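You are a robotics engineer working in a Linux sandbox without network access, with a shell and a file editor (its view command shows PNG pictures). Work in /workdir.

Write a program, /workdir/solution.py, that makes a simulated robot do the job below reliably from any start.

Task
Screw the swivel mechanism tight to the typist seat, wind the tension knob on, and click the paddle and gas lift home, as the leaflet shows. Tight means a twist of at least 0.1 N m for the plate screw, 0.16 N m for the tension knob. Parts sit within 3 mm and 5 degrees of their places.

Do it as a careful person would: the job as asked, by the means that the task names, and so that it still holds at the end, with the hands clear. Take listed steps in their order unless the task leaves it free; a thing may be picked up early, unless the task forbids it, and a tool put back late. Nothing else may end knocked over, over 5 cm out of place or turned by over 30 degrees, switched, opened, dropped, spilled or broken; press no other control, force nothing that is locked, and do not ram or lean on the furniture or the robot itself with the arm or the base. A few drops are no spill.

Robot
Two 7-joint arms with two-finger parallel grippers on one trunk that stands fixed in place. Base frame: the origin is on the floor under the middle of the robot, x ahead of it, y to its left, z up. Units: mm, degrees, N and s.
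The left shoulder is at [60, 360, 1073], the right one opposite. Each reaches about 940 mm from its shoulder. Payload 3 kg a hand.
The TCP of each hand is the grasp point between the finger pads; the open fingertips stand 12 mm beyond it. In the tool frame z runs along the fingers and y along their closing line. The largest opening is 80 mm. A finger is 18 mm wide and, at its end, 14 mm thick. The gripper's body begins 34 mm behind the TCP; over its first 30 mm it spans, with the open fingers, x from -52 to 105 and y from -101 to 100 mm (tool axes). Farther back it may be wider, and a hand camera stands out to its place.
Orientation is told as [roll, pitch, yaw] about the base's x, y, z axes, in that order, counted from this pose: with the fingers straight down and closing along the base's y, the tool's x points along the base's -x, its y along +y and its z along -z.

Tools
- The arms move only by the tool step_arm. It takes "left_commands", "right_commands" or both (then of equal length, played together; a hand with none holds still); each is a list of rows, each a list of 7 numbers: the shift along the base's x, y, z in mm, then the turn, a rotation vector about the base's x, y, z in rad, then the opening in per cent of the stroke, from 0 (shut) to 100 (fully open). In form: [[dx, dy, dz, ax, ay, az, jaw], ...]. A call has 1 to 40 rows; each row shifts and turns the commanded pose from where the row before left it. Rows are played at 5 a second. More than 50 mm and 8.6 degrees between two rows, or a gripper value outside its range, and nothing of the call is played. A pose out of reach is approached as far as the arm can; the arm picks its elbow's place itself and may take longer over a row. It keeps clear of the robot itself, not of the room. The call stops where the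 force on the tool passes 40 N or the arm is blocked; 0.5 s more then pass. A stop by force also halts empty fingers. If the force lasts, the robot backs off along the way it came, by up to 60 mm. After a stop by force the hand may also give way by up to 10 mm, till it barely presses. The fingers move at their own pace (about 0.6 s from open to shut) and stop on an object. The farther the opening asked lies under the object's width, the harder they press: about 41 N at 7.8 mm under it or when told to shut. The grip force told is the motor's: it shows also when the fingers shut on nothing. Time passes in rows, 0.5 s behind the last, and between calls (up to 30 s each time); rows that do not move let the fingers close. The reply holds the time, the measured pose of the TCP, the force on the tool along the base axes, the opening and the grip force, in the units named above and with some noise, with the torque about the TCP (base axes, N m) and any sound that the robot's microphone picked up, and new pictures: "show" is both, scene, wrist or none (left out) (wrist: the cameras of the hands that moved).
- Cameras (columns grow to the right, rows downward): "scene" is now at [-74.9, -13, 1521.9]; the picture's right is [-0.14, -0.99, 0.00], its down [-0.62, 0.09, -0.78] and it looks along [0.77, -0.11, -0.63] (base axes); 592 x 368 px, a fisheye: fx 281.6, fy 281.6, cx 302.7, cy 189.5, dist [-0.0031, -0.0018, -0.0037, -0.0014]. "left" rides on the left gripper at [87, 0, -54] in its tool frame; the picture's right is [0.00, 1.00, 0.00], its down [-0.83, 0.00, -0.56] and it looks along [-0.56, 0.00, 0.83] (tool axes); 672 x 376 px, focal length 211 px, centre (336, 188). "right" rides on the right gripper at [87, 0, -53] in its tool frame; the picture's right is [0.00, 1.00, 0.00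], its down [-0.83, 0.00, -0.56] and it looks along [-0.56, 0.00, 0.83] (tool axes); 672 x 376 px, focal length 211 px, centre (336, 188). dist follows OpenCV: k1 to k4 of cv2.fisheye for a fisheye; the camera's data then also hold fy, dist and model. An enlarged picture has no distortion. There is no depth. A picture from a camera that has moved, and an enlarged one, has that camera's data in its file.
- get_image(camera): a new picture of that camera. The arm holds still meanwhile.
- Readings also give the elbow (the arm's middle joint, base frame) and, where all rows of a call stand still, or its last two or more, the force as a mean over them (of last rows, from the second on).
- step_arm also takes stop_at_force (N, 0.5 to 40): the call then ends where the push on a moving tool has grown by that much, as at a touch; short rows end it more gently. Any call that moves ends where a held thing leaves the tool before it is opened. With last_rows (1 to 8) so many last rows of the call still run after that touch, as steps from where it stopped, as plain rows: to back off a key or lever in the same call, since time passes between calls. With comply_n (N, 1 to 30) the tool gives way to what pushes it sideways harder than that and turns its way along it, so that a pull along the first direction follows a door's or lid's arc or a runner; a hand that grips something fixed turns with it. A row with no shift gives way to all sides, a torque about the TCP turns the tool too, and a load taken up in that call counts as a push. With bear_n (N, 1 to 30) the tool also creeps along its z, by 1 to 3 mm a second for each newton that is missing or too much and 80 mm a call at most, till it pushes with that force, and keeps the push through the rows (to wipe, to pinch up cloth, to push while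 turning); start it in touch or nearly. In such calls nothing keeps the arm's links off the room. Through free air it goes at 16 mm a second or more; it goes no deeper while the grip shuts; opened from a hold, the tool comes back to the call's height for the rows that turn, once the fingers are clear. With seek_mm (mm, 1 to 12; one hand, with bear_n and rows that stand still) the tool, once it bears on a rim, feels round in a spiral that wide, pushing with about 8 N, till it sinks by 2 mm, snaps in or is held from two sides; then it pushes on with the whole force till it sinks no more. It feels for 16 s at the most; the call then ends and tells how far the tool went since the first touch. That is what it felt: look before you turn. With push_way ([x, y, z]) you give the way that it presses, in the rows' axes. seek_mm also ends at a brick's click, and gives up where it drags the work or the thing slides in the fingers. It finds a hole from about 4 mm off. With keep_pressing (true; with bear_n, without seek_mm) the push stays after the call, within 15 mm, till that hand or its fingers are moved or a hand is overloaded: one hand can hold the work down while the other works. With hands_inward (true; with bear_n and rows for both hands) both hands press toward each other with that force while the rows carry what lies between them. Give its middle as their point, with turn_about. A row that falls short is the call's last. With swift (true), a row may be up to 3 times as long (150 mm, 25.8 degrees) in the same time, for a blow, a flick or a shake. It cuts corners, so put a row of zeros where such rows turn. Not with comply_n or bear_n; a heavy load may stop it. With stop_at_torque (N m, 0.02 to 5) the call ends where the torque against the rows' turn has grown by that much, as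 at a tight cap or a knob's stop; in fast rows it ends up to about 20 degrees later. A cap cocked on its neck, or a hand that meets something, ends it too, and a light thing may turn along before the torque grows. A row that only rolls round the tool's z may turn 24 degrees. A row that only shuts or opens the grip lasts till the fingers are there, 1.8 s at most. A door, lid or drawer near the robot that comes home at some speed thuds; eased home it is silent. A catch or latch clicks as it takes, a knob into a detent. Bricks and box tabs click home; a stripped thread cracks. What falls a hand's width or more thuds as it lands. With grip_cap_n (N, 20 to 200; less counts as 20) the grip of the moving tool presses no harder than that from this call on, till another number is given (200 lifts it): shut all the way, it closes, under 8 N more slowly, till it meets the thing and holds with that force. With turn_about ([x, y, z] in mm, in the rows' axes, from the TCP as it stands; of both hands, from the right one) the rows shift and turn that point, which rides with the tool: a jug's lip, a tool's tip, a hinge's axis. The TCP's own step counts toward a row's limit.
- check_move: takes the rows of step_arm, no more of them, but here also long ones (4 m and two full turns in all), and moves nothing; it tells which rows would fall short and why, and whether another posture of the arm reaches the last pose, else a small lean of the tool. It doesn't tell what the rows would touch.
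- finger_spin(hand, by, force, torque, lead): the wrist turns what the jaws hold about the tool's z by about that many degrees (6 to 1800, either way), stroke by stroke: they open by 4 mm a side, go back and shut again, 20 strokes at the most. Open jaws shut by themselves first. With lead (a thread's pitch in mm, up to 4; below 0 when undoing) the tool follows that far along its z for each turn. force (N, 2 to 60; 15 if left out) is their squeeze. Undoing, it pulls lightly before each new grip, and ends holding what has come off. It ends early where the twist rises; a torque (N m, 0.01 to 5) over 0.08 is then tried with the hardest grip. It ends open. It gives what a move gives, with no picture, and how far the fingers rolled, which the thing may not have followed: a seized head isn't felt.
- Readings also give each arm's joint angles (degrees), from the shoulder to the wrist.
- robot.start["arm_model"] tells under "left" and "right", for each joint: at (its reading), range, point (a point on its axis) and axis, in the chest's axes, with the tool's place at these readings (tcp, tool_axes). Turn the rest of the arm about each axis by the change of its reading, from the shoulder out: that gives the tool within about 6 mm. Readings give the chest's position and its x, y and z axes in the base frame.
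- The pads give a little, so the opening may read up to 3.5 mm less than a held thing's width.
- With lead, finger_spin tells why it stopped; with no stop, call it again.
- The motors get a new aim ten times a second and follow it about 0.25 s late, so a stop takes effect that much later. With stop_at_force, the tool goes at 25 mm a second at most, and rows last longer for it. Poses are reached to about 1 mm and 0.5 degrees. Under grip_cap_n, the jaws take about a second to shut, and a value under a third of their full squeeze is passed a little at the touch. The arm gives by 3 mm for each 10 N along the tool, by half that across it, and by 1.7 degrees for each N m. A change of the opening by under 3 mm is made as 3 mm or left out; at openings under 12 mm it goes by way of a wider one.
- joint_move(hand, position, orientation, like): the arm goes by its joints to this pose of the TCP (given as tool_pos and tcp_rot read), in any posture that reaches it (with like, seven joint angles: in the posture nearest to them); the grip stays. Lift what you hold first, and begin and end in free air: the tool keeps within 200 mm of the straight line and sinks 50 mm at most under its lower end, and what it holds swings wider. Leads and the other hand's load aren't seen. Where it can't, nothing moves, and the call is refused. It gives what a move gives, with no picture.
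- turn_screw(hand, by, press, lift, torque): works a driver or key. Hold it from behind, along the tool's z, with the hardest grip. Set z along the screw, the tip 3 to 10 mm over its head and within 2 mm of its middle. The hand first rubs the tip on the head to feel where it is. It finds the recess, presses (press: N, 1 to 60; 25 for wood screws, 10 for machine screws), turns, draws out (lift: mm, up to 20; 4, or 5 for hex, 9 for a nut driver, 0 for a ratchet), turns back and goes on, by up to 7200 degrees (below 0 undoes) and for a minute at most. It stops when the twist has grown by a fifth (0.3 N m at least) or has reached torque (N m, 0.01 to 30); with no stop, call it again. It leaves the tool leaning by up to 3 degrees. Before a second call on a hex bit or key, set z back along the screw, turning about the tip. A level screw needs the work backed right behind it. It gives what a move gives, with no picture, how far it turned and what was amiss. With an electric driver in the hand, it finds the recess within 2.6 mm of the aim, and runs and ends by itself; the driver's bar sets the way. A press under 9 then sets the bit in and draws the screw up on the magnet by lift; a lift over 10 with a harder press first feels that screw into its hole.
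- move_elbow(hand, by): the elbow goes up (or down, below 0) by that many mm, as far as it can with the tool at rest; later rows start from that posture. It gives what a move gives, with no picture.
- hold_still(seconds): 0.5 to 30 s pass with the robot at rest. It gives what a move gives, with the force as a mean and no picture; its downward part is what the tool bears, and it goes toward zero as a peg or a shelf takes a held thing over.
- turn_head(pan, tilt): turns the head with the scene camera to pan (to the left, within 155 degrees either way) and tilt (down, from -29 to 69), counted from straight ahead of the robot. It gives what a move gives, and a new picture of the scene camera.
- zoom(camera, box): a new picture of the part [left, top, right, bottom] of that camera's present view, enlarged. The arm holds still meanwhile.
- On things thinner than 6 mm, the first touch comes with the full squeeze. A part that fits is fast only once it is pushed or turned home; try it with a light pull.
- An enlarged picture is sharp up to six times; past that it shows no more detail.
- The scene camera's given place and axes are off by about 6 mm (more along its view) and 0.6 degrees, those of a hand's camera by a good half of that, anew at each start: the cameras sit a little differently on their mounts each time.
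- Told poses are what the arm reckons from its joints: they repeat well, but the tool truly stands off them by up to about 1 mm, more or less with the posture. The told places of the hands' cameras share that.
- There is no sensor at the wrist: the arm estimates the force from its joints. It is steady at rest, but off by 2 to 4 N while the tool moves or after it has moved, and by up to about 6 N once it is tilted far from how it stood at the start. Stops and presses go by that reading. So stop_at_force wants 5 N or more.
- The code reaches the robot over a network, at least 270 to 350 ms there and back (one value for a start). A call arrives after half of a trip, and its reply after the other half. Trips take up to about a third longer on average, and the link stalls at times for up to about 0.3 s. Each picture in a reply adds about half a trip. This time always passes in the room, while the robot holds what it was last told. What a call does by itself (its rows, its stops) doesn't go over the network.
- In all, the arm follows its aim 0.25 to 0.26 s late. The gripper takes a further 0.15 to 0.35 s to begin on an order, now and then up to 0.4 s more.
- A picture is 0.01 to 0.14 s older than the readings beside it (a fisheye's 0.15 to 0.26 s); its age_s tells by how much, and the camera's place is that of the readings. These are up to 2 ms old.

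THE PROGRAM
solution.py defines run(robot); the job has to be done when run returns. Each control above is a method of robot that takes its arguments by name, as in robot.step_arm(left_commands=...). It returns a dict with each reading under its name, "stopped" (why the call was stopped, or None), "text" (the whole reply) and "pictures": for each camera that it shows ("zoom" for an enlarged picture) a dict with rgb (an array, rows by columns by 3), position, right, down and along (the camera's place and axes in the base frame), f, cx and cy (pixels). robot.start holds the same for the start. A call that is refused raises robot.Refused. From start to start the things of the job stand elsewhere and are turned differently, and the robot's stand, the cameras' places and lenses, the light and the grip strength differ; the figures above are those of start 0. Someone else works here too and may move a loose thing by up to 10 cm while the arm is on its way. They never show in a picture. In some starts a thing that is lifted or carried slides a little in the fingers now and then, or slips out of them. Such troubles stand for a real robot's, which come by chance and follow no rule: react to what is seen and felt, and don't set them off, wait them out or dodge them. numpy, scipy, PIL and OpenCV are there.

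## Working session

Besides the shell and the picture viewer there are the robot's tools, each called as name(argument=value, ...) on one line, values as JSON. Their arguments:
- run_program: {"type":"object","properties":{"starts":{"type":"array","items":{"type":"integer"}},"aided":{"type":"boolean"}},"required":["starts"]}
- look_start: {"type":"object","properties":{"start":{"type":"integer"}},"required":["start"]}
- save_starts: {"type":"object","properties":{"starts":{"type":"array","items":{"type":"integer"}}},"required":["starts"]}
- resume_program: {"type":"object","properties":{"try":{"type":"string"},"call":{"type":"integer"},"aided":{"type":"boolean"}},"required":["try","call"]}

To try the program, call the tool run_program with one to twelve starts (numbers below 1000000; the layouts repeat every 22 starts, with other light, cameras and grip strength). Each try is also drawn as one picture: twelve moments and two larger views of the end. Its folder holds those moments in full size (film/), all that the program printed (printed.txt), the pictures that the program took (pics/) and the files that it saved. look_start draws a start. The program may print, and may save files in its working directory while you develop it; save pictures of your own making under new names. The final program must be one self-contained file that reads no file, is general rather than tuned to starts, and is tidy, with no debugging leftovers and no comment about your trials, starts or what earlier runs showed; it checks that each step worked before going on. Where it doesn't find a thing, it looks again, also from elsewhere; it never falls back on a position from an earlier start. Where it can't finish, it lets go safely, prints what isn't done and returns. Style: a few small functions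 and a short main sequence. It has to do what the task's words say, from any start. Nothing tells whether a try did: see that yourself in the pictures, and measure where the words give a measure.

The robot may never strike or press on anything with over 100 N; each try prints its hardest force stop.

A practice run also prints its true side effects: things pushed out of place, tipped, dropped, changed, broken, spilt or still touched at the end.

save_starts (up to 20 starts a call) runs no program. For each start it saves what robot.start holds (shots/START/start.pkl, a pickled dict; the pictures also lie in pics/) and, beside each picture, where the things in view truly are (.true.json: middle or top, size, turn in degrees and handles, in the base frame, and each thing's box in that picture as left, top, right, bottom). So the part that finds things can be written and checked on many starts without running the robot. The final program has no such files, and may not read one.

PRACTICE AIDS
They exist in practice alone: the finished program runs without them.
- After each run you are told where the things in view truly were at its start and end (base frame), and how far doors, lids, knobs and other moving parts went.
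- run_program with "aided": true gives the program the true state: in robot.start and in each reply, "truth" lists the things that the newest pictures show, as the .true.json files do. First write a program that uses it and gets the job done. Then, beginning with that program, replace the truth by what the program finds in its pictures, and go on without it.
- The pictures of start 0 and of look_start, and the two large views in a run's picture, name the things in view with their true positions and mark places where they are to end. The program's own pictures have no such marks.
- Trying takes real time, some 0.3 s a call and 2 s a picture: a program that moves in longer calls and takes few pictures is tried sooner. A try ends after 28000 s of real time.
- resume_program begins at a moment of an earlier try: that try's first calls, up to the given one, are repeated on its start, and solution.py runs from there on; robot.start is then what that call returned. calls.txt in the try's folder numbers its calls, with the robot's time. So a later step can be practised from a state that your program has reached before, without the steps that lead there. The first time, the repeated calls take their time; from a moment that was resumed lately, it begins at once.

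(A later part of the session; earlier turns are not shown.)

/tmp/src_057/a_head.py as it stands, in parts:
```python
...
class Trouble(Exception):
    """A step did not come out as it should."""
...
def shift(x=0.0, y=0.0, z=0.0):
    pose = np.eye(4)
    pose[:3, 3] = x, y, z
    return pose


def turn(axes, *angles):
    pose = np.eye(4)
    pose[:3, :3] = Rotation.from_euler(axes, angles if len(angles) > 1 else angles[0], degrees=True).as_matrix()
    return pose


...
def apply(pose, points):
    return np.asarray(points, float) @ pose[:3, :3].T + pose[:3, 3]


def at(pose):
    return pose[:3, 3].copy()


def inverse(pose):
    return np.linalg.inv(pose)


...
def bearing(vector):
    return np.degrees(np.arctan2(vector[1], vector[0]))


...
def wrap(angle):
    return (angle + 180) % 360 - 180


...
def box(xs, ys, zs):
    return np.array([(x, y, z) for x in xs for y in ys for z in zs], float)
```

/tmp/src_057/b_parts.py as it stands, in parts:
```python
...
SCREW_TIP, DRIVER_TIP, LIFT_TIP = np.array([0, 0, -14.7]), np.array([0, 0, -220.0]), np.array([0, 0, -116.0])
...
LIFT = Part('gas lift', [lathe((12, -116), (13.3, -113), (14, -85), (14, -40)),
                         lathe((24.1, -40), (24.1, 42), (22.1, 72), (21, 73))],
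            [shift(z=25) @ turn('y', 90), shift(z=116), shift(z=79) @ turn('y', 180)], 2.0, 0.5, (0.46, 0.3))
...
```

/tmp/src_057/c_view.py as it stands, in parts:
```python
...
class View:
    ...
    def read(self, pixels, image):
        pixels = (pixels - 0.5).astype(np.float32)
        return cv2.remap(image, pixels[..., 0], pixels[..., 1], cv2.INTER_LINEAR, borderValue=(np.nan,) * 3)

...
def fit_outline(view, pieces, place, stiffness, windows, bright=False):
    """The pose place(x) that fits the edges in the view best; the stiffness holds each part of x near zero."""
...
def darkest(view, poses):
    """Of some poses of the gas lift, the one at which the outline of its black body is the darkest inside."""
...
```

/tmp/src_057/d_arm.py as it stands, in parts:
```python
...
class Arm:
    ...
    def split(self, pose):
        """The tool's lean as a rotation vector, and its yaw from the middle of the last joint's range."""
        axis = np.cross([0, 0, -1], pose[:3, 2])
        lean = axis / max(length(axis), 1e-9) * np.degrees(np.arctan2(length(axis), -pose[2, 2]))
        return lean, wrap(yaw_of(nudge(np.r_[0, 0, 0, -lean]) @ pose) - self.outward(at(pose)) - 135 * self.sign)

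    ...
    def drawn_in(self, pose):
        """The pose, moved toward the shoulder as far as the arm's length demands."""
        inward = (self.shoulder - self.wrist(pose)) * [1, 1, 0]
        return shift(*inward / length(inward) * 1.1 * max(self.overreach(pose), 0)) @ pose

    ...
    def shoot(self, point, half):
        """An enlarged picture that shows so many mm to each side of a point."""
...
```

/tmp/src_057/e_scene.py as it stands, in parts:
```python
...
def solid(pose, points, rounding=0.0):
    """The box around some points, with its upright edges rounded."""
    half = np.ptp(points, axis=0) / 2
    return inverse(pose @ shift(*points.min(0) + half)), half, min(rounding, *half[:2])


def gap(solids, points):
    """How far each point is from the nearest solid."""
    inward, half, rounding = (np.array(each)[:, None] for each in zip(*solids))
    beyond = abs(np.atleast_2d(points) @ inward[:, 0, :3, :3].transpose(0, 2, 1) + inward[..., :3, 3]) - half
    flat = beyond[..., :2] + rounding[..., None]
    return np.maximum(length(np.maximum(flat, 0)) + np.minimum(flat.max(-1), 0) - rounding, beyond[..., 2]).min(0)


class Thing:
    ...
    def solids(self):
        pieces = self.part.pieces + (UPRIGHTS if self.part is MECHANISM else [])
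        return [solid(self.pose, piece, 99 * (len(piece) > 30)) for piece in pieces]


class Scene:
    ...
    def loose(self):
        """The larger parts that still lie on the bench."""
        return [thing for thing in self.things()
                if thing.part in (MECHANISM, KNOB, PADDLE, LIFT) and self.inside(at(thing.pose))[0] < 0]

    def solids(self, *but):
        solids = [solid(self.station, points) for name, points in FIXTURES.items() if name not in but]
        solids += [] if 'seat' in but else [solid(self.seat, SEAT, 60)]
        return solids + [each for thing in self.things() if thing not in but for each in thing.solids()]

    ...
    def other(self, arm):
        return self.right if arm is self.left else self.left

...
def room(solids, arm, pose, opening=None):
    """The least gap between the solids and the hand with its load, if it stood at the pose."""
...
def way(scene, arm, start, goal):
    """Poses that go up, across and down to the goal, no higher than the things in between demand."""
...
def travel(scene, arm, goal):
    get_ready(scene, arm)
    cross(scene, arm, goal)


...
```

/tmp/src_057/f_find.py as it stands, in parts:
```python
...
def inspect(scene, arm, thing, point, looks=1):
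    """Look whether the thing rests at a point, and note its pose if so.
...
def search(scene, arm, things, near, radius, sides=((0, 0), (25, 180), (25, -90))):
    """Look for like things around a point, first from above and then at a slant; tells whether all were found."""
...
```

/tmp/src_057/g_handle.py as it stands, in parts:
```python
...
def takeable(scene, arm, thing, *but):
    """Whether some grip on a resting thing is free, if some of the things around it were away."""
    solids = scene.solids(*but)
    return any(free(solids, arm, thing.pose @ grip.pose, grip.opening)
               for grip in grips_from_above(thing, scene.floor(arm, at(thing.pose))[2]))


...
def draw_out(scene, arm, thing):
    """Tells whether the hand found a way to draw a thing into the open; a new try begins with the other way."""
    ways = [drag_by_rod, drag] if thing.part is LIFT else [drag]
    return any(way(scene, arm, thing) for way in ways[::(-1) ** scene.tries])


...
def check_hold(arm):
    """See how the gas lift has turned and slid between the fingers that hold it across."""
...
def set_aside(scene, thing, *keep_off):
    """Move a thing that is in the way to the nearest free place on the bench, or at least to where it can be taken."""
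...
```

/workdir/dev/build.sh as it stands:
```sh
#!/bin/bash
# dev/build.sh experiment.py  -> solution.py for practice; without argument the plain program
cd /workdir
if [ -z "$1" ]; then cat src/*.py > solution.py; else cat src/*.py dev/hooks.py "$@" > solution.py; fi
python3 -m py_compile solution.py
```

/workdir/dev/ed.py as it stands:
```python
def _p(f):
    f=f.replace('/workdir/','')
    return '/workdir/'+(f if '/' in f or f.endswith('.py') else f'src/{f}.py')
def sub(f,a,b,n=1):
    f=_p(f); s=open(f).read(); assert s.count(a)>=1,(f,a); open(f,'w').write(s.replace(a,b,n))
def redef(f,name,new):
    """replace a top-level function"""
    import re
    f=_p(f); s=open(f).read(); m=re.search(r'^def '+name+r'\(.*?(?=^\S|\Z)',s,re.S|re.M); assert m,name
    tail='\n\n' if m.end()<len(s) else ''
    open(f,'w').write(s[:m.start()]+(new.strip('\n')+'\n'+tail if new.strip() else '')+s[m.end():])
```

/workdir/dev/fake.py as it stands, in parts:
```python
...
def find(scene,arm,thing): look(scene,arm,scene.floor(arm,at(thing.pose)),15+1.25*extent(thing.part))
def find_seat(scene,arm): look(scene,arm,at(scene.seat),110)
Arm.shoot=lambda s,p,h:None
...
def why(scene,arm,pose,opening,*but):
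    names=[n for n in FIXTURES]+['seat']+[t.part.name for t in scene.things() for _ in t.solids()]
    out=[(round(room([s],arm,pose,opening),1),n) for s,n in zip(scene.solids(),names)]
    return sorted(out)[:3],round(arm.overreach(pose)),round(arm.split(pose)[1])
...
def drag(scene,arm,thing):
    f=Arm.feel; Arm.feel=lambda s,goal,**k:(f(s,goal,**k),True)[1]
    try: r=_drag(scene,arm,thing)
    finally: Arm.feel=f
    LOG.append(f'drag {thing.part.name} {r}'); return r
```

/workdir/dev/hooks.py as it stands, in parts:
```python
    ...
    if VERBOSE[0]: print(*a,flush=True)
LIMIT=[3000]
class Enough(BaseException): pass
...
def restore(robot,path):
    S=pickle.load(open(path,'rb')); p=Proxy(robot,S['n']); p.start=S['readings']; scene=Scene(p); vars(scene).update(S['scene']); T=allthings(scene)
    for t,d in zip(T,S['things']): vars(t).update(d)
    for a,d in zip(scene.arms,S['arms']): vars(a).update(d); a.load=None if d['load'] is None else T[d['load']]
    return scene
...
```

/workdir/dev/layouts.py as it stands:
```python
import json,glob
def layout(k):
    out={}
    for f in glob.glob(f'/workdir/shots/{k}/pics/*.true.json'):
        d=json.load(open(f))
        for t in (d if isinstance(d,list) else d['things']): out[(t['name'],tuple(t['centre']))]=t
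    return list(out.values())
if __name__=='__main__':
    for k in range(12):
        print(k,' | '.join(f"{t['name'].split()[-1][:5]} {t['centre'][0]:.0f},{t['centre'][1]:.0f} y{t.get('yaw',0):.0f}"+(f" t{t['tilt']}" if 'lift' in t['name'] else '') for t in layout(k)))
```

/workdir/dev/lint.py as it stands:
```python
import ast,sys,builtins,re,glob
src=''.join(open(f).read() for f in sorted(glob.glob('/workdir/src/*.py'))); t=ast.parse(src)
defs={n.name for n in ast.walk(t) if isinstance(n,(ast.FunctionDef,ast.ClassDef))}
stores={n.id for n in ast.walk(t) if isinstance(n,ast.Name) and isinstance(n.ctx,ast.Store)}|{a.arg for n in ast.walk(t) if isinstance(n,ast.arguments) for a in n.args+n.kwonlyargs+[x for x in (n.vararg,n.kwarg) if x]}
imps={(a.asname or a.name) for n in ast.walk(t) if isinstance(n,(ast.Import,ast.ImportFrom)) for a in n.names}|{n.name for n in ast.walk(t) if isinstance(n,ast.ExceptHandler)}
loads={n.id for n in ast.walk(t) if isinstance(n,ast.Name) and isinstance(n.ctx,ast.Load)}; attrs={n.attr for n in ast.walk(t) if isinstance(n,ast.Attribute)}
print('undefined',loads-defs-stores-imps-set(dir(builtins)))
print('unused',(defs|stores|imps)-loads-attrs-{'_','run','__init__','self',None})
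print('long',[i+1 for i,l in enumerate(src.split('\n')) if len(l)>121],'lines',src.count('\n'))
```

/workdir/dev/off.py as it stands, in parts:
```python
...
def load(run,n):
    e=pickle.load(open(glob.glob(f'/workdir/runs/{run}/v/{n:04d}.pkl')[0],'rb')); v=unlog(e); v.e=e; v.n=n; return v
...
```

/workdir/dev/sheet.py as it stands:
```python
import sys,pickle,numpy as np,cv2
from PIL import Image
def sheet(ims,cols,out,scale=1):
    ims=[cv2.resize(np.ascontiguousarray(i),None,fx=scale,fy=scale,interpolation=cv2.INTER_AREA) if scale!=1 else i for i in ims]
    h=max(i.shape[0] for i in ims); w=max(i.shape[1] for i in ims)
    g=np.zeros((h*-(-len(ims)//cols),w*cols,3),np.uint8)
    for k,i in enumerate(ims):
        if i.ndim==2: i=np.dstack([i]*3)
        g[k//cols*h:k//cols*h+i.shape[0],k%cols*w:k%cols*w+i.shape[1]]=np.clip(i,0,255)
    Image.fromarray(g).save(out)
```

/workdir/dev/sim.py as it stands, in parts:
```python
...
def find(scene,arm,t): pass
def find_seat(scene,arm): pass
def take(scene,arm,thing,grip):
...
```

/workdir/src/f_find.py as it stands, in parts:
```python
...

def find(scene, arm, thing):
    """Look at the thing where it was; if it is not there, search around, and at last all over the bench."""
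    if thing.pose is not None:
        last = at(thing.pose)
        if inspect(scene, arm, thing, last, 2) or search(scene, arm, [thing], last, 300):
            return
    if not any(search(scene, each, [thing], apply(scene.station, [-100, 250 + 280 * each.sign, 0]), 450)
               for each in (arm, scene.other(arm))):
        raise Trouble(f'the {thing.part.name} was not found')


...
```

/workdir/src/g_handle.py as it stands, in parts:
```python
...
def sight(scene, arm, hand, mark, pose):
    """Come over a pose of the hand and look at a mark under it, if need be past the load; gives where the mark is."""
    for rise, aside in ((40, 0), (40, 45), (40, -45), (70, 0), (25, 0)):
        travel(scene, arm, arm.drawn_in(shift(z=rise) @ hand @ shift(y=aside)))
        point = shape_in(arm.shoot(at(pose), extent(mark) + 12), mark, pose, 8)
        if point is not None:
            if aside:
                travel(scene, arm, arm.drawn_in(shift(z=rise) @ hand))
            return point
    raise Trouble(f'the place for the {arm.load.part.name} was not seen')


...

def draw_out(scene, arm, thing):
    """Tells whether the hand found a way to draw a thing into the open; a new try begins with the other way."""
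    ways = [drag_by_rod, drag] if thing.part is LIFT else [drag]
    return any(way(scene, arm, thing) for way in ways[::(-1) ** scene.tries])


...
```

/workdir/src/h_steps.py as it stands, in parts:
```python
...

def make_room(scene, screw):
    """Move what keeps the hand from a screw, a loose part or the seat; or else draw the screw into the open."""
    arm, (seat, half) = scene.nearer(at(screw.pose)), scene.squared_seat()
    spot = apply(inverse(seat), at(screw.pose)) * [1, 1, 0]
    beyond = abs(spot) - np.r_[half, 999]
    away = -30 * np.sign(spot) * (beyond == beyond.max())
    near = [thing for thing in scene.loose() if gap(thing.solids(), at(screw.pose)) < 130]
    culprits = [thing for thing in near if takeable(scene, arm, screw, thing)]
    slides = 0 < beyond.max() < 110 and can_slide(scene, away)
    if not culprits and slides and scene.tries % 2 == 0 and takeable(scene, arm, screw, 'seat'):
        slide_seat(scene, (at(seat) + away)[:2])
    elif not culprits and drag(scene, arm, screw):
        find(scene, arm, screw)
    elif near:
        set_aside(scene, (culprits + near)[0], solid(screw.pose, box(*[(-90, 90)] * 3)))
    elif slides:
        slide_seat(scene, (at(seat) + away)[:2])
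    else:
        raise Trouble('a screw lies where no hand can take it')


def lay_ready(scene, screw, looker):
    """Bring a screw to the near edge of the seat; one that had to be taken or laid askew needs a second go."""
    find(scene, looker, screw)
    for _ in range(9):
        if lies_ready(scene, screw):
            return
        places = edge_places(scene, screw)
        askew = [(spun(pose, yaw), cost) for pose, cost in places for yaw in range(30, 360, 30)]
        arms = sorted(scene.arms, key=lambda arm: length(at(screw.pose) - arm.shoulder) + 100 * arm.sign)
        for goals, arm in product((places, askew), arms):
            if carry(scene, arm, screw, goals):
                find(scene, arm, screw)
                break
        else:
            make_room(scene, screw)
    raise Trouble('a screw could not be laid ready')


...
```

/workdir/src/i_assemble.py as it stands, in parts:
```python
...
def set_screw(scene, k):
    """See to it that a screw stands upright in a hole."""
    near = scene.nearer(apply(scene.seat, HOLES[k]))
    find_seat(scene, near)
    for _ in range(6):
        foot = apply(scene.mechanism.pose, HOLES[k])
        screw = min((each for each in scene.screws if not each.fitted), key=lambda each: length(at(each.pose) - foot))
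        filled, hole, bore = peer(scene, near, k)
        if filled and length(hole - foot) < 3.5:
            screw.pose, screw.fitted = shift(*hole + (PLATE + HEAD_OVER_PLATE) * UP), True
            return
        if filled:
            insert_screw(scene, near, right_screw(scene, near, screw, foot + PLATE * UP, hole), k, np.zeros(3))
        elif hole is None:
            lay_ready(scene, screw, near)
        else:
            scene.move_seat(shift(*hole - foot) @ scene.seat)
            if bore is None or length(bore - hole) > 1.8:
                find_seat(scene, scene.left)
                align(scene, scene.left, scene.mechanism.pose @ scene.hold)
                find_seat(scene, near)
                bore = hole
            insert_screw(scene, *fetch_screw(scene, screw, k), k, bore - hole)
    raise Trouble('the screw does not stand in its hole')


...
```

View /tmp/a.png

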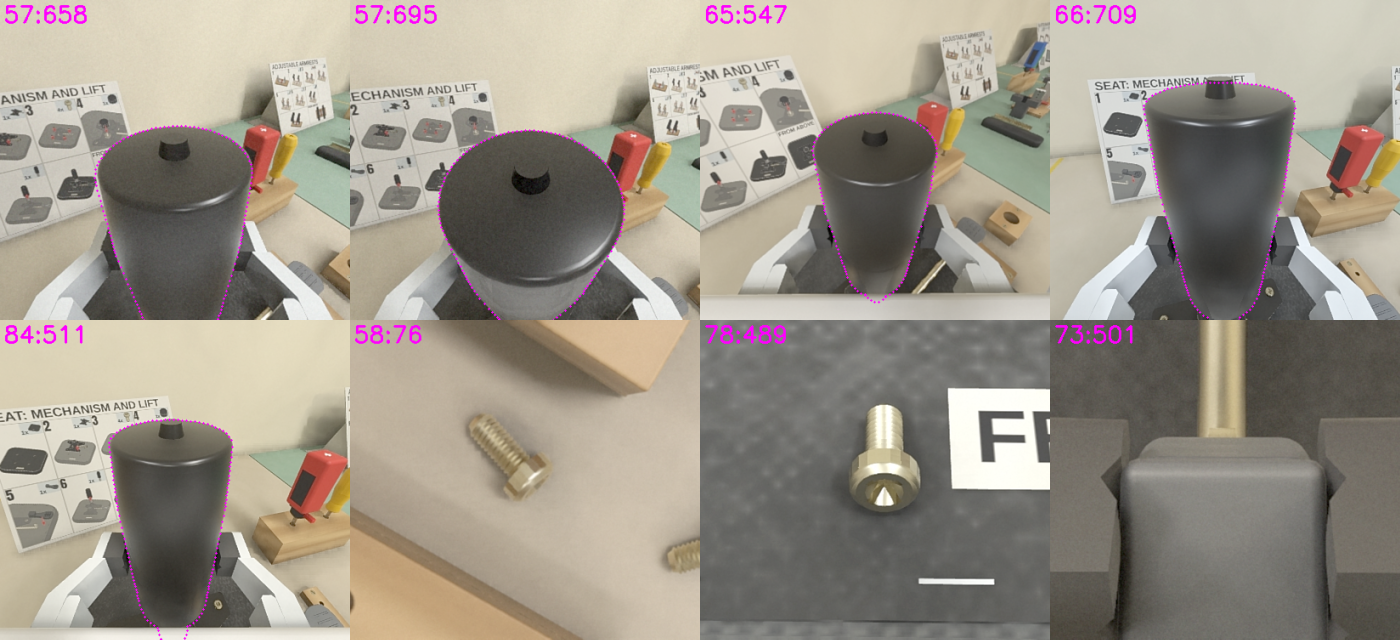

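```bash
cd /workdir; cat > /tmp/e.py <<'E'
exec(open('/workdir/dev/ed.py').read())
redef('g_handle','check_hold','''def check_hold(arm):
    """See how the gas lift has turned and slid between the fingers that hold it across."""
    def place(x):
        return arm.pose @ shift(z=x[2]) @ turn('y', x[0]) @ arm.held @ shift(z=x[1])
    view = arm.shoot(at(arm.pose), 400)
    rough = product(range(-16, 17, 2), range(-16, 17, 2), range(-4, 5, 2))
    arm.held = inverse(arm.pose) @ darkest(view, map(place, rough))
    arm.held = inverse(arm.pose) @ fit_outline(view, LIFT.pieces, place, [0.02, 0.1, 0.1], (3, 3, 1.5, 1))
''')
E
python3 /tmp/e.py; cat > /tmp/s.py <<'E'
exec(open('/workdir/dev/off.py').read())
import types,re
for r in sorted(glob.glob('/workdir/runs/05[67]_start*')):
  r=r.split('/')[-1]; txt=open(f'/workdir/runs/{r}/printed.txt').read()
  mates=[(int(a),b) for a,b in re.findall(r'mate gas lift # (\d+) (\[.*\])',txt)]
  for n,res in mates:
    for k in range(n,n-22,-1):
        if glob.glob(f'/workdir/runs/{r}/v/{k:04d}.pkl'): break
    v=load(r,k)
    if 'check_hold' not in v.e['by']: continue
    e=v.e; arm=types.SimpleNamespace(pose=e['tcp'],held=e['held'],shoot=lambda p,h:v)
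    check_hold(arm)
    print(r,v.n,'tip',(apply(arm.held,LIFT_TIP)-apply(e['held'],LIFT_TIP)).round(1),'axis',np.degrees(np.arcsin(arm.held[2,2])).round(1),'was',np.degrees(np.arcsin(e['held'][2,2])).round(1),'rod' if e['held'][0,2]<0 else 'top',res)
E
python3 /tmp/s.py; cat > /tmp/t.py <<'E'
exec(open('/workdir/dev/fake.py').read())
s=restore(None,'/workdir/runs/057_start73/ck_wind_knob.pkl'); v=load('057_start73',501); a=s.right; a.load=s.paddle; a.held=v.e['held']; a.opening=0
hand=shift(z=-40)@v.e['tcp']
for rise,aside in ((40,0),(40,45),(40,-45),(70,0),(25,0)):
    p=shift(z=rise)@hand@shift(y=aside); print(rise,aside,at(p),why(s,a,p,18))
E
python3 /tmp/t.py
```

```text
056_start45 561 tip [-2.9 -0.  -1.7] axis -5.5 was -7.0 rod [ -0.4  -0.6 -19.2]
056_start46 634 tip [ 2.7  0.  -4.4] axis 1.8 was -0.0 top [ -1.    2.8 -26.5]
056_start48 640 tip [1. 0. 1.] axis 0.4 was -0.0 top [  0.8   1.5 -19.5]
056_start49 167 tip [ 1.8 -0.  -5. ] axis 1.8 was -0.0 top [  1.   1. -19.]
056_start50 651 tip [ 2.  -0.  -2.7] axis -6.1 was -7.0 top [ -3.8  -1.6 -26.7]
056_start52 557 tip [ 0.3  0.  -5.9] axis 2.6 was -0.0 top [  0.    0.7 -17.6]
056_start53 568 tip [ 2.2 -0.  -2.3] axis 0.3 was -0.0 top [  0.6  -0.1 -18.5]
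056_start54 693 tip [ 1.9 -0.  -3.5] axis 1.4 was -0.0 top [ 4.9 -9.9  1.7]
056_start54 725 tip [ 1.6  0.  -3.2] axis -6.0 was -7.0 top [  0.7  -0.1 -17.8]
056_start55 554 tip [ 1.4 -0.  -2.8] axis 0.6 was -0.0 top [  0.8  -0.4 -18.7]
056_start62 618 tip [24.6 -0.  19.4] axis -43.7 was -30.0 top [ -1.    6.8 -25.4]
056_start62 692 tip [-0.7  0.   1.7] axis 14.1 was 15.0 rod [  0.1   0.5 -18.9]
057_start57 658 tip [  1.3   0.  -10.2] axis 3.9 was -0.0 top [ 9.5 -7.8  0.9]
057_start57 695 tip [ 3.8  0.  22. ] axis -10.4 was -0.0 top [  0.1   0.5 -17.9]
057_start58 655 tip [-0.2  0.  -0.6] axis -5.8 was -7.0 rod [  0.6   0.1 -17.9]
057_start60 605 tip [-0.9 -0.   7. ] axis -2.2 was -0.0 rod [ -0.5   0.3 -17.8]
057_start61 613 tip [ 1.8 -0.  14.8] axis -6.4 was -0.0 top [ -0.3   0.5 -17.7]
057_start63 537 tip [-0.1  0.  -1. ] axis 7.7 was 7.0 rod [ -0.3  -0.7 -17.5]
057_start65 547 tip [ 1.8  0.  -0.3] axis -8.0 was -7.0 top [  0.6  -0.1 -18.1]
057_start66 709 tip [ 4.4  0.  -0. ] axis -0.8 was -0.0 top [  0.5   0.1 -18.4]
057_start73 584 tip [-0.8 -0.  -1.2] axis 0.5 was -0.0 rod [  0.5   0.2 -17.7]
057_start78 798 tip [ 0.4 -0.  -5.3] axis 2.0 was -0.0 top [ -0.4   0.2 -17.7]
057_start84 511 tip [-0.5  0.  -5.1] axis 2.8 was -0.0 top [  0.6  -1.1 -18.3]
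40 0 [ 650.1 -259.7  894.8] ([(np.float64(37.5), 'driver'), (np.float64(40.5), 'mechanism'), (np.float64(57.4), 'driver')], -221, -149)
40 45 [ 694.96 -263.18  894.91] ([(np.float64(-6.3), 'driver'), (np.float64(40.6), 'mechanism'), (np.float64(51.1), 'driver')], -176, -148)
40 -45 [ 605.24 -256.22  894.69] ([(np.float64(40.4), 'mechanism'), (np.float64(65.4), 'mechanism'), (np.float64(75.9), 'screw')], -266, -150)
70 0 [ 650.1 -259.7  924.8] ([(np.float64(37.5), 'driver'), (np.float64(70.4), 'mechanism'), (np.float64(81.0), 'driver')], -222, -149)
25 0 [ 650.1 -259.7  879.8] ([(np.float64(25.5), 'mechanism'), (np.float64(37.5), 'driver'), (np.float64(46.7), 'driver')], -220, -149)
```

```bash
cd /workdir; cat > /tmp/e.py <<'E'
exec(open('/workdir/dev/ed.py').read())
redef('g_handle','check_hold','''def check_hold(arm):
    """See how the gas lift has turned and slid between the fingers that hold it across.

    The pads keep it from going sideways, so that part of the fit only takes up errors of the picture.
    """
    def place(x):
        return arm.pose @ shift(0, x[4], x[2]) @ turn('yz', x[0], x[3]) @ arm.held @ shift(z=x[1])
    view = arm.shoot(at(arm.pose), 400)
    rough = product(range(-16, 17, 2), range(-16, 17, 2), range(-4, 5, 2), (-2, 0, 2), [0])
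    arm.held = inverse(arm.pose) @ darkest(view, map(place, rough))
    seen = inverse(arm.pose) @ fit_outline(view, LIFT.pieces, place, [0.02, 0.1, 0.1, 0.1, 1], (3, 3, 1.5, 1))
    arm.held = turn('z', -wrap(2 * bearing(seen[:3, 2])) / 2) @ seen
    arm.held[1, 3] = 0
''')
redef('g_handle','draw_out','''def draw_out(scene, arm, thing):
    """Tells whether the hand found a way to draw a thing into the open; later tries begin with the other way."""
    ways = [drag_by_rod, drag] if thing.part is LIFT else [drag]
    return any(way(scene, arm, thing) for way in ways[::-1 if scene.tries % 4 == 3 else 1])
''')
sub('g_handle','''    for rise, aside in ((40, 0), (40, 45), (40, -45), (70, 0), (25, 0)):
        travel(scene, arm, arm.drawn_in(shift(z=rise) @ hand @ shift(y=aside)))
''','''    for rise, aside in ((40, 0), (40, 45), (40, -45), (70, 0), (25, 0)):
        post = arm.drawn_in(shift(z=rise) @ hand @ shift(y=aside))
        if aside and room(scene.solids(), arm, post) < 12:
            continue
        travel(scene, arm, post)
''')
sub('f_find','''def find(scene, arm, thing):
    """Look at the thing where it was; if it is not there, search around, and at last all over the bench."""
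    if thing.pose is not None:
        last = at(thing.pose)
        if inspect(scene, arm, thing, last, 2) or search(scene, arm, [thing], last, 300):
            return
    if not any(search(scene, each, [thing], apply(scene.station, [-100, 250 + 280 * each.sign, 0]), 450)
               for each in (arm, scene.other(arm))):
        raise Trouble(f'the {thing.part.name} was not found')
''','''def found_near(scene, arm, thing, radius):
    """Look at the thing where it was, and around there if it is gone."""
    return thing.pose is not None and (inspect(scene, arm, thing, at(thing.pose), 2)
                                       or search(scene, arm, [thing], at(thing.pose), radius))


def find(scene, arm, thing):
    """Find a thing near its last place, or else anywhere on the bench."""
    if not found_near(scene, arm, thing, 300) and not any(
            search(scene, each, [thing], apply(scene.station, [-100, 250 + 280 * each.sign, 0]), 450)
            for each in (arm, scene.other(arm))):
        raise Trouble(f'the {thing.part.name} was not found')
''')
sub('h_steps','''def make_room(scene, screw):
''','''def beside(scene, screw, distance):
    """The loose parts within a distance of a screw."""
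    return [thing for thing in scene.loose() if gap(thing.solids(), at(screw.pose)) < distance]


def clear_from(scene, screw, thing):
    set_aside(scene, thing, solid(screw.pose, box(*[(-90, 90)] * 3)))


def find_screw(scene, arm, screw):
    """A screw that is not seen may lie under the gas lift, which is then moved away."""
    if not found_near(scene, arm, screw, 200):
        lift = scene.lift
        if screw.pose is not None and lift in beside(scene, screw, 70 + 100 * scene.tries):
            clear_from(scene, screw, lift)
        elif screw.pose is None and scene.tries:
            set_aside(scene, lift, *(solid(lift.pose, 1.5 * piece) for piece in LIFT.pieces))
        find(scene, arm, screw)


def make_room(scene, screw):
''')
sub('h_steps','''    near = [thing for thing in scene.loose() if gap(thing.solids(), at(screw.pose)) < 130]
    culprits = [thing for thing in near if takeable(scene, arm, screw, thing)]
''','''    near = beside(scene, screw, 130)
    culprits = [thing for thing in near if takeable(scene, arm, screw, thing)]
''')
sub('h_steps','''    elif not culprits and drag(scene, arm, screw):
        find(scene, arm, screw)
    elif near:
        set_aside(scene, (culprits + near)[0], solid(screw.pose, box(*[(-90, 90)] * 3)))
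''','''    elif not culprits and not beside(scene, screw, 35) and drag(scene, arm, screw):
        find_screw(scene, arm, screw)
    elif near:
        clear_from(scene, screw, (culprits + beside(scene, screw, 35) + near)[0])
''')
sub('h_steps','''    find(scene, looker, screw)
''','''    find_screw(scene, looker, screw)
''')
sub('k_main','range(6)','range(10)')
E
python3 /tmp/e.py; python3 /tmp/s.py | cut -c1-120; cat >> dev/sim.py <<'E'
E
sed -i 's/^def find_seat(scene,arm): pass/def find_seat(scene,arm): pass\ndef found_near(*a): return True/' dev/sim.py; sed -i 's/^def find_seat(scene,arm): look/def found_near(*a): return True\ndef find_seat(scene,arm): look/' dev/fake.py
(OMP_NUM_THREADS=1 timeout 550 python3 dev/sim.py 20 12 14 3 5 9 r1 r2 r3 r4 r5 r6 > /tmp/s1.txt 2>&1 & OMP_NUM_THREADS=1 timeout 550 python3 dev/sim.py 18 21 0 10 11 r7 r8 r9 r10 r11 r12 > /tmp/s2.txt 2>&1; wait); cat /tmp/s[12].txt | cut -c1-260
```

```text
056_start45 561 tip [-3.2  0.   1. ] axis -7.0 was -7.0 rod [ -0.4  -0.6 -19.2]
056_start46 634 tip [ 2.8  0.  -3.9] axis 1.5 was -0.0 top [ -1.    2.8 -26.5]
056_start48 640 tip [ 1.4  0.  -1.4] axis 0.9 was -0.0 top [  0.8   1.5 -19.5]
056_start49 167 tip [ 2.   0.  -3.7] axis 0.9 was -0.0 top [  1.   1. -19.]
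056_start50 651 tip [ 2.  -0.  -2.6] axis -6.3 was -7.0 top [ -3.8  -1.6 -26.7]
056_start52 557 tip [ 0.4 -0.  -3.3] axis 1.1 was -0.0 top [  0.    0.7 -17.6]
056_start53 568 tip [ 2.2 -0.  -3.9] axis 1.2 was -0.0 top [  0.6  -0.1 -18.5]
056_start54 693 tip [ 1.7  0.  -3.3] axis 0.7 was -0.0 top [ 4.9 -9.9  1.7]
056_start54 725 tip [ 1.8  0.  -3.3] axis -6.3 was -7.0 top [  0.7  -0.1 -17.8]
056_start55 554 tip [ 1.3 -0.  -3.9] axis 1.2 was -0.0 top [  0.8  -0.4 -18.7]
056_start62 618 tip [ 2.9 -0.   6.2] axis -35.2 was -30.0 top [ -1.    6.8 -25.4]
056_start62 692 tip [-1.   0.  -3.3] axis 15.9 was 15.0 rod [  0.1   0.5 -18.9]
057_start57 658 tip [ 1.1  0.  -0.2] axis -0.4 was -0.0 top [ 9.5 -7.8  0.9]
057_start57 695 tip [ 3.4  0.  20.5] axis -9.8 was -0.0 top [  0.1   0.5 -17.9]
057_start58 655 tip [-0.8  0.   2.5] axis -6.8 was -7.0 rod [  0.6   0.1 -17.9]
057_start60 605 tip [ 0. -0.  4.] axis -1.6 was -0.0 rod [ -0.5   0.3 -17.8]
057_start61 613 tip [ 1.2 -0.  -1.7] axis 0.0 was -0.0 top [ -0.3   0.5 -17.7]
057_start63 537 tip [-0.4 -0.  -0.8] axis 7.5 was 7.0 rod [ -0.3  -0.7 -17.5]
057_start65 547 tip [ 1.2  0.  -1.4] axis -7.2 was -7.0 top [  0.6  -0.1 -18.1]
057_start66 709 tip [ 4.4 -0.  -1.6] axis 0.4 was -0.0 top [  0.5   0.1 -18.4]
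057_start73 584 tip [-0.9 -0.  -0.2] axis 0.3 was -0.0 rod [  0.5   0.2 -17.7]
057_start78 798 tip [ 0.7 -0.  -2.6] axis 0.3 was -0.0 top [ -0.4   0.2 -17.7]
057_start84 511 tip [-0.4  0.  -2.9] axis 1.0 was -0.0 top [  0.6  -1.1 -18.3]
20 ok 45 r:s(6) r:s(8) seat[ 0 30] r:s(8) r:lift(14) BLOCK drag s False r:lift(8) drag s True r:s(16)|seat[-76   0] seat[  0 -58]|l:knob(18) l:knob(0)|l:paddle(21) l:paddle(7)|r:lift(8)
12 ok 29 r:s(0) r:s(26) r:s(13) seat[ 0 30] r:s(35)|seat[-94   0]|l:knob(8) l:knob(0)|l:paddle(21) l:paddle(10)|rod r:lift(4)
14 ok 19 r:s(25) r:s(2) r:s(6) seat[ 0 30] r:s(24)|seat[-116    0]|l:knob(26) l:knob(0)|l:paddle(17) l:paddle(7)|r:lift(1)
3 ok 9 r:s(0) r:s(0) r:s(4) r:s(14)|seat[-113    0]|l:knob(8) l:knob(0)|l:paddle(7)|r:lift(0)
5 ok 11 r:s(3) r:s(21) r:s(8) r:s(9)|seat[-76   0]|l:knob(0)|l:paddle(10) l:paddle(7)|r:lift(0)
9 ok 11 r:s(12) r:s(3) r:s(7) r:s(0)|seat[-97   0] seat[  0 -47]|l:knob(12) l:knob(0)|l:paddle(21) l:paddle(10)|r:lift(0)
r1 ok 13 r:s(29) r:s(22) r:s(6) r:s(39)|seat[-118    0]|l:knob(8) l:knob(0)|l:paddle(2)|r:lift(0)
r2 ok 24 r:s(27) r:s(22) l:s(11) rod r:s(50)|seat[-71   0] seat[  0 -46]|l:knob(0)|l:paddle(7)|r:lift(0)
r3 ok 22 r:s(3) r:lift(0) r:s(11) r:s(6) r:s(11)|seat[-67   0] r:lift(0) seat[  0 -45]|l:knob(0)|l:paddle(2)|r:lift(0)
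r4 ok 12 r:s(7) r:s(1) r:s(32) r:s(32)|seat[-87   0] seat[  0 -21]|l:knob(18) l:knob(0)|l:paddle(21) l:paddle(10)|r:lift(9)
r5 ok 17 r:s(11) r:s(29) r:s(22) l:mechanism(-15) seat[ 0 30] r:s(4)|seat[-108    0] seat[  0 -14]|l:knob(8) l:knob(0)|l:paddle(10)|r:lift(0)
r6 ok 11 r:s(19) r:s(37) r:s(26) r:s(34)|seat[-75   0]|l:knob(0)|l:paddle(14) l:paddle(2)|r:lift(0)
18 ok 24 r:s(0) r:s(0) r:s(16) drag gas lift True r:s(12)|seat[-63   0]|l:knob(0)|l:paddle(18) l:paddle(2)|r:lift(10)
21 ok 22 r:s(22) r:s(4) r:s(10) r:s(11)|seat[-121    0]|l:knob(0)|l:paddle(2)|drag gas lift True r:lift(8)
0 ok 27 r:s(0) r:s(30) r:s(0) r:s(14)|seat[-101    0]|l:knob(8) l:knob(0)|l:paddle(2) l:paddle(10)|rod r:lift(8)
10 ok 11 r:s(0) r:s(24) r:s(4) r:s(10)|seat[  0 -60] seat[-57   0]|l:knob(22) l:knob(0)|l:paddle(21) l:paddle(14)|r:lift(0)
11 ok 10 r:s(1) r:s(35) r:s(0) r:s(22)|seat[-104    0]|l:knob(8) l:knob(0)|l:paddle(21) l:paddle(10)|r:lift(5)
r7 ok 18 r:s(2) r:s(24) r:s(0) r:lift(0) BLOCK r:s(0)|seat[-115    0] seat[  0 -43]|l:knob(18) l:knob(0)|l:paddle(7)|r:lift(0)
r8 ok 13 r:s(19) r:s(9) r:s(30) r:s(8)|seat[-121    0]|l:knob(8) l:knob(0)|l:paddle(10) l:paddle(7)|r:lift(7)
r9 ok 41 r:s(0) r:s(31) r:s(0) r:lift(5) BLOCK drag s False r:lift(8) drag s True r:s(16)|seat[-71   0]|drag knob True l:knob(12) l:knob(0)|l:paddle(7)|r:lift(8)
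r10 ok 29 r:s(28) r:s(5) r:s(36) r:s(19)|seat[-65   0]|l:knob(12) l:knob(0)|l:paddle(14) l:paddle(7)|rod r:lift(7)
r11 ok 6 r:s(8) r:s(37) r:s(14) r:s(6)|seat[-86   0]|l:knob(0)|l:paddle(7)|r:lift(0)
r12 ok 22 r:s(4) r:s(9) r:s(19) r:lift(3) BLOCK r:lift(8) r:s(14)|seat[-118    0]|l:knob(0)|l:paddle(2)|r:lift(8)
```

```bash
cd /workdir; sed -i 's/^LIMIT=\[3000\]/LIMIT=[3800]/' dev/hooks.py; dev/build.sh; python3 dev/lint.py; dev/build.sh dev/full.py; rm -rf /tmp/src_058; cp -r src /tmp/src_058; python3 -c "import ast;ast.parse(open('solution.py').read())"
```

```text
undefined set()
unused set()
long [] lines 1984
```

run_program(starts=[86,100,67,68,69,70,71,72,74,75,76,77])

```text
start 86: the program ran to its end; ended at 1978 s after 678 calls; force stops 0; side effects: none; picture: runs/058_start86/film.png
truly, at the start (base frame, mm): typist seat middle [731.0, 109.0, 767.0], turned -90.0 degrees; swivel mechanism middle [704.0, 431.0, 770.0], turned -83.0 degrees; plate screw middle [722.0, -92.0, 744.0], turned 139.0 degrees; plate screw middle [626.0, -96.0, 744.0], turned -132.0 degrees; plate screw middle [538.0, -11.0, 744.0], turned -79.0 degrees; tension knob middle [933.0, 302.0, 754.0], turned 99.0 degrees; lever paddle middle [921.0, 447.0, 750.0], turned 86.0 degrees; short gas lift middle [684.0, -237.0, 767.0], turned -72.0 degrees; electric cross screwdriver middle [805.0, -163.0, 899.0], turned -90.0 degrees; cross screwdriver middle [805.0, -248.0, 841.0], turned -90.0 degrees; way bar (green end pushed in: it drives in; red: o middle [800.0, -163.0, 848.0], slid to 5.0 (shut -5.0, open 5.0); electric cross screwdriver shaft middle [806.0, -163.0, 795.0], turned to -0.0 degrees (shut 0.0, open 360.0)
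truly, at the end (base frame, mm): typist seat middle [644.0, 74.0, 767.0], turned -92.0 degrees; swivel mechanism middle [644.0, 50.0, 825.0], turned -92.0 degrees; plate screw middle [700.0, 2.0, 793.0], turned 13.0 degrees; plate screw middle [705.0, 142.0, 793.0], turned 128.0 degrees; plate screw middle [588.0, 132.0, 793.0], turned -10.0 degrees; plate screw middle [584.0, 20.0, 793.0], turned -38.0 degrees; tension knob middle [603.0, 75.0, 855.0], turned 72.0 degrees; lever paddle middle [638.0, -81.0, 831.0], turned -92.0 degrees; short gas lift middle [672.0, 73.0, 923.0], turned 56.0 degrees
truly, parts that move: way bar (green end pushed in: it drives in; red: o slides from -5 (shut) to 5 (open) mm: 5 at the start, 5 to 5 on the way, 5 at the end; electric cross screwdriver shaft turns from 0 (shut) to 360 (open) degrees: -0 at the start, -21558.6 to -0 on the way, -21558.6 at the end
9] y0.0 lean [0. 0.] cost 8.0 w 38.7 # 576
   shape circle 578 [-0.5  0.1  0. ] [0.89, 0.26]
   feel mate # 585 True [-0.   0.   8.8] [ 0.2 -2.   0.7]
  mate knob # 585 [-0.2  0.  -6.2]
   #586 finger_spin > fingers rolled: 1020.0 | strokes: 7
   #587 finger_spin > fingers rolled: 900.0 | strokes: 6
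   #588 finger_spin > fingers rolled: 234.0 | strokes: 4 | stopped: the twist at the wrist rose to the torque asked for
   feel touch_top # 592 True [-0.1  0.2 15.2] [ 0.3 -1.   1.3]
  top knob left 0.2 []
CHECKPOINT wind_knob call 595 clock 1735.8
 inspect 597 mechanism True [645.4  74.6 794.9] y-91.9 []
seat left [645.3  74.6 794.9] y-92.3 []
 inspect 599 paddle True [919.1 417.7 739.9] y-3.3 []
 inspect 601 paddle True [918.9 417.5 739.9] y-3.4 []
 take left paddle [919.1 417.8 739.9] y-3.8 lean [ -2. -25.] cost 21.3 w 21.1 # 608
 carried True left paddle # 614
 inspect 616 paddle True [859.3 397.9 739.9] y-48.5 []
 take left paddle [860.  397.9 739.9] y-48.5 lean [ 10. -11.] cost 7.0 w 17.6 # 623
   shape tab 625 [-1.   1.5  0. ] [0.61, 0.49]
   feel mate # 631 True [ 0.4  0.5 23.3] [ 0.  -0.4  1.1]
   #632 step_arm > the left tool went since the first touch: [0.5, 0.2, -0.1]
   bear mate 8 [638.8 -49.9 838.3] [ 0.1 -2.2  8.4]
  mate paddle # 633 [  0.5  -0.5 -16.2]
   bear fit_paddle 10 [639.  -49.7 838.3] [-0.3 -0.5 10.6]
   feel touch_top # 640 True [ 0.2 -0.4 15.7] [1.7 0.4 0. ]
  top paddle right 0.7 []
   bear press_home 15 [639.3 -49.4 854.6] [-4.  -1.7 15.2]
   bear press_home 22 [639.4 -49.2 854.5] [-7.1 -3.4 22.6]
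   #644 step_arm > heard: snap
   bear press_home 30 [639.3 -49.  853.5] [-11.1  -4.7  30.4]
CHECKPOINT fit_paddle call 647 clock 1882.9
 inspect 649 mechanism True [644.7  73.4 794.7] y-91.9 []
seat right [644.6  73.4 794.7] y-92.4 []
 inspect 651 gas lift True [ 885.6 -218.6  855.7] y-165.0 []
 take right gas lift [ 884.7 -218.9  855.7] y-165.0 lean [ -1. -15.] cost 7.5 w 46.4 # 659
   feel mate # 662 False [ 0.2  0.  -0.1] [ 1.1 -0.5 -9.4]
  mate gas lift # 662 [  0.6  -0.1 -18.2]
   bear sink_lift 10 [ 672.1   72.6 1005.6] [-0.3 -2.1  3.8]
 sunk [672.   72.6 942.2] []
   feel touch_top # 670 True [ 0.8 -0.6 20.9] [ 0.6 -2.4  0.8]
  top gas lift left 5.9 []
   bear press_home 15 [ 673.2   71.5 1033.4] [ 0.  -0.8 15.4]
   bear press_home 22 [ 673.2   70.1 1033.4] [ 0.1 -0.7 23.3]
   #674 step_arm > heard: snap
   bear press_home 30 [ 673.5   70.6 1032.3] [-0.2  1.  28.8]
CHECKPOINT fit_lift call 677 clock 1972.1
The seat is assembled.

start 100: the program ran to its end; ended at 1878 s after 662 calls; force stops 1, the hardest at 40 N; side effects: none; picture: runs/058_start100/film.png
truly, at the start (base frame, mm): typist seat middle [748.0, -83.0, 767.0], turned -90.0 degrees; swivel mechanism middle [682.0, 265.0, 770.0], turned -30.0 degrees; plate screw middle [535.0, -287.0, 744.0], turned 142.0 degrees; plate screw middle [716.0, -479.0, 744.0], turned -72.0 degrees; plate screw middle [739.0, -308.0, 744.0], turned -10.0 degrees; plate screw middle [551.0, -111.0, 744.0], turned -91.0 degrees; tension knob middle [860.0, 351.0, 754.0], turned 41.0 degrees; lever paddle middle [910.0, 248.0, 750.0], turned -107.0 degrees; short gas lift middle [659.0, -373.0, 764.0], turned -95.0 degrees; electric cross screwdriver middle [805.0, -363.0, 899.0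], turned -90.0 degrees; way bar (green end pushed in: it drives in; red: o middle [800.0, -363.0, 848.0], slid to 5.0 (shut -5.0, open 5.0); cross screwdriver middle [805.0, -448.0, 841.0], turned -90.0 degrees; electric cross screwdriver shaft middle [806.0, -363.0, 795.0], turned to -0.0 degrees (shut 0.0, open 360.0)
truly, at the end (base frame, mm): typist seat middle [660.0, -50.0, 767.0], turned -91.0 degrees; swivel mechanism middle [659.0, -72.0, 825.0], turned -92.0 degrees; plate screw middle [600.0, -104.0, 793.0], turned 130.0 degrees; plate screw middle [603.0, 8.0, 793.0], turned 38.0 degrees; plate screw middle [719.0, 19.0, 793.0], turned 19.0 degrees; plate screw middle [716.0, -121.0, 793.0], turned 23.0 degrees; tension knob middle [618.0, -47.0, 855.0], turned 12.0 degrees; lever paddle middle [653.0, -204.0, 831.0], turned -92.0 degrees; short gas lift middle [687.0, -49.0, 923.0], turned 167.0 degrees; stool castor middle [597.0, 537.0, 782.0], turned -90.0 degrees
truly, parts that move: way bar (green end pushed in: it drives in; red: o slides from -5 (shut) to 5 (open) mm: 5 at the start, 5 to 5 on the way, 5 at the end; electric cross screwdriver shaft turns from 0 (shut) to 360 (open) degrees: -0 at the start, -7653.2 to -0 on the way, -7653 at the end
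9.7 -48.1 794.7] y-91.9 []
seat right [660.5 -48.1 794.7] y-91.9 []
 inspect 584 paddle False [880.6 277.9 740.2] []
 inspect 588 paddle True [845.  330.4 740.2] y-154.3 []
 inspect 590 paddle True [844.6 330.1 740.2] y-154.1 []
 take left paddle [844.8 330.1 740.2] y-153.9 lean [0. 0.] cost 4.5 w 17.9 # 597
   shape tab 599 [-0.8 -0.4  0. ] [0.69, 0.41]
   feel mate # 601 True [ 0.5  0.5 22.9] [1.1 1.9 0.7]
   #602 step_arm > the left tool went since the first touch: [0.2, 0.2, -12.7] | stopped in row 8 (left hand): it sank and bears again, or is held from two sides; the commanded pose is now the measured one
   bear mate 8 [ 653.5 -172.2  837.1] [ 1.2  1.6 -0.6]
  mate paddle # 603 [  1.1   0.9 -15.5]
   bear fit_paddle 10 [ 654.1 -172.3  837. ] [-3.4  5.7 10.5]
   feel touch_top # 610 True [-0.4  0.5 14.9] [0.5 0.4 2.1]
  top paddle right -0.1 []
   bear press_home 15 [ 653.7 -171.7  854.5] [-5.2 -1.8 15.9]
   bear press_home 22 [ 653.8 -171.7  854.4] [-7.5 -2.8 21.9]
   bear press_home 30 [ 653.9 -171.6  854.3] [-10.8  -4.   29.8]
   #615 step_arm > heard: snap | stopped in row 17 (right hand): the force on the tool passed its limit at 40 N (the readings are from after the stop); the commanded pose is now the measured one
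   feel press_home # 615 True [0.7 0.  5.1] [-2.5  0.2  7.2]
CHECKPOINT fit_paddle call 617 clock 1735.3
 inspect 619 mechanism True [660.4 -48.3 794.7] y-91.8 []
seat right [661.2 -48.4 794.7] y-91.8 []
 inspect 621 gas lift True [ 640.7 -373.1  764.7] y179.7 []
 carried False right gas lift # 621
 dragged [ 580.7 -372.6  770.9] 179.44770691572452 []
 inspect 632 gas lift True [ 579.2 -373.3  764.7] y-178.9 []
 take right gas lift [ 579.3 -372.1  764.7] y-178.3 lean [8. 0.] cost 6.0 w 48.3 # 639
   feel mate # 645 True [ 0.2 -0.3 19.9] [ 1.3  1.9 -0.8]
   #646 step_arm > the right tool went since the first touch: [3.6, 0.0, -28.0] | stopped in row 8 (right hand): it sank and bears again, or is held from two sides; the commanded pose is now the measured one
   bear mate 8 [681.4 -47.9 950.9] [0.5 0.6 0.9]
  mate gas lift # 647 [  3.1   0.1 -24.5]
   bear sink_lift 10 [681.6 -47.7 950.8] [-1.5  0.6  4.9]
 sunk [690.1 -49.3 946.1] []
   feel touch_top # 655 True [-0.8  0.9 16.8] [1.  0.  1.2]
  top gas lift right 1.8 []
   bear press_home 15 [ 688.8  -47.2 1033.3] [ 0.7  0.1 15. ]
   #658 step_arm > heard: snap
   bear press_home 22 [ 688.7  -46.8 1032.3] [-1.2 -0.7 22. ]
CHECKPOINT fit_lift call 661 clock 1871.5
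The seat is assembled.

start 67: the program ran to its end; ended at 1585 s after 588 calls; force stops 1, the hardest at 41 N; side effects: none; picture: runs/058_start67/film.png
truly, at the start (base frame, mm): typist seat middle [709.0, -17.0, 767.0], turned 2.0 degrees; swivel mechanism middle [671.0, 340.0, 770.0], turned 111.0 degrees; plate screw middle [661.0, -338.0, 744.0], turned -180.0 degrees; plate screw middle [609.0, -425.0, 744.0], turned -109.0 degrees; plate screw middle [702.0, -294.0, 744.0], turned 171.0 degrees; plate screw middle [540.0, -260.0, 744.0], turned -154.0 degrees; tension knob middle [911.0, 380.0, 754.0], turned 124.0 degrees; lever paddle middle [820.0, 344.0, 750.0], turned -84.0 degrees; short gas lift middle [540.0, -334.0, 765.0], turned 39.0 degrees; electric cross screwdriver middle [805.0, -263.0, 899.0], turned -90.0 degrees; way bar (green end pushed in: it drives in; red: o middle [800.0, -263.0, 848.0], slid to 5.0 (shut -5.0, open 5.0); cross screwdriver middle [805.0, -348.0, 841.0], turned -90.0 degrees; electric cross screwdriver shaft middle [806.0, -263.0, 795.0], turned to -0.0 degrees (shut 0.0, open 360.0)
truly, at the end (base frame, mm): typist seat middle [656.0, -18.0, 767.0], turned 2.0 degrees; swivel mechanism middle [680.0, -17.0, 825.0], turned 2.0 degrees; plate screw middle [584.0, 38.0, 793.0], turned -1.0 degrees; plate screw middle [724.0, 42.0, 793.0], turned -9.0 degrees; plate screw middle [601.0, -78.0, 793.0], turned 122.0 degrees; tension knob middle [657.0, -60.0, 856.0], turned 9.0 degrees; lever paddle middle [811.0, -15.0, 831.0], turned 2.0 degrees; short gas lift middle [655.0, 9.0, 923.0], turned -126.0 degrees
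truly, parts that move: way bar (green end pushed in: it drives in; red: o slides from -5 (shut) to 5 (open) mm: 5 at the start, 5 to 5 on the way, 5 at the end; electric cross screwdriver shaft turns from 0 (shut) to 360 (open) degrees: -0 at the start, -11038.8 to -0 on the way, -11038.8 at the end
-0.4 -6.4]
   #510 finger_spin > fingers rolled: 1000.0 | strokes: 7
   #511 finger_spin > fingers rolled: 910.0 | strokes: 6
   #512 finger_spin > fingers rolled: 235.0 | strokes: 4 | stopped: the twist at the wrist rose to the torque asked for
   feel touch_top # 517 True [-0.6 -0.  15.6] [-0.5 -0.5  0.4]
  top knob right 0.6 []
CHECKPOINT wind_knob call 520 clock 1396.4
 inspect 522 mechanism True [654.4 -18.2 794.4] y1.9 []
seat right [654.4 -18.6 794.4] y1.6 []
 inspect 525 paddle True [817.4 375.2 739.8] y-174.1 []
 inspect 527 paddle True [817.7 375.  739.8] y-174.0 []
 take left paddle [817.9 375.5 739.8] y-174.0 lean [-15.  -2.] cost 7.0 w 17.4 # 534
   shape tab 536 [1.8 0.2 0. ] [0.9, 0.44]
   feel mate # 539 True [ 0.5 -0.7 24.2] [-2.  -1.3 -0.3]
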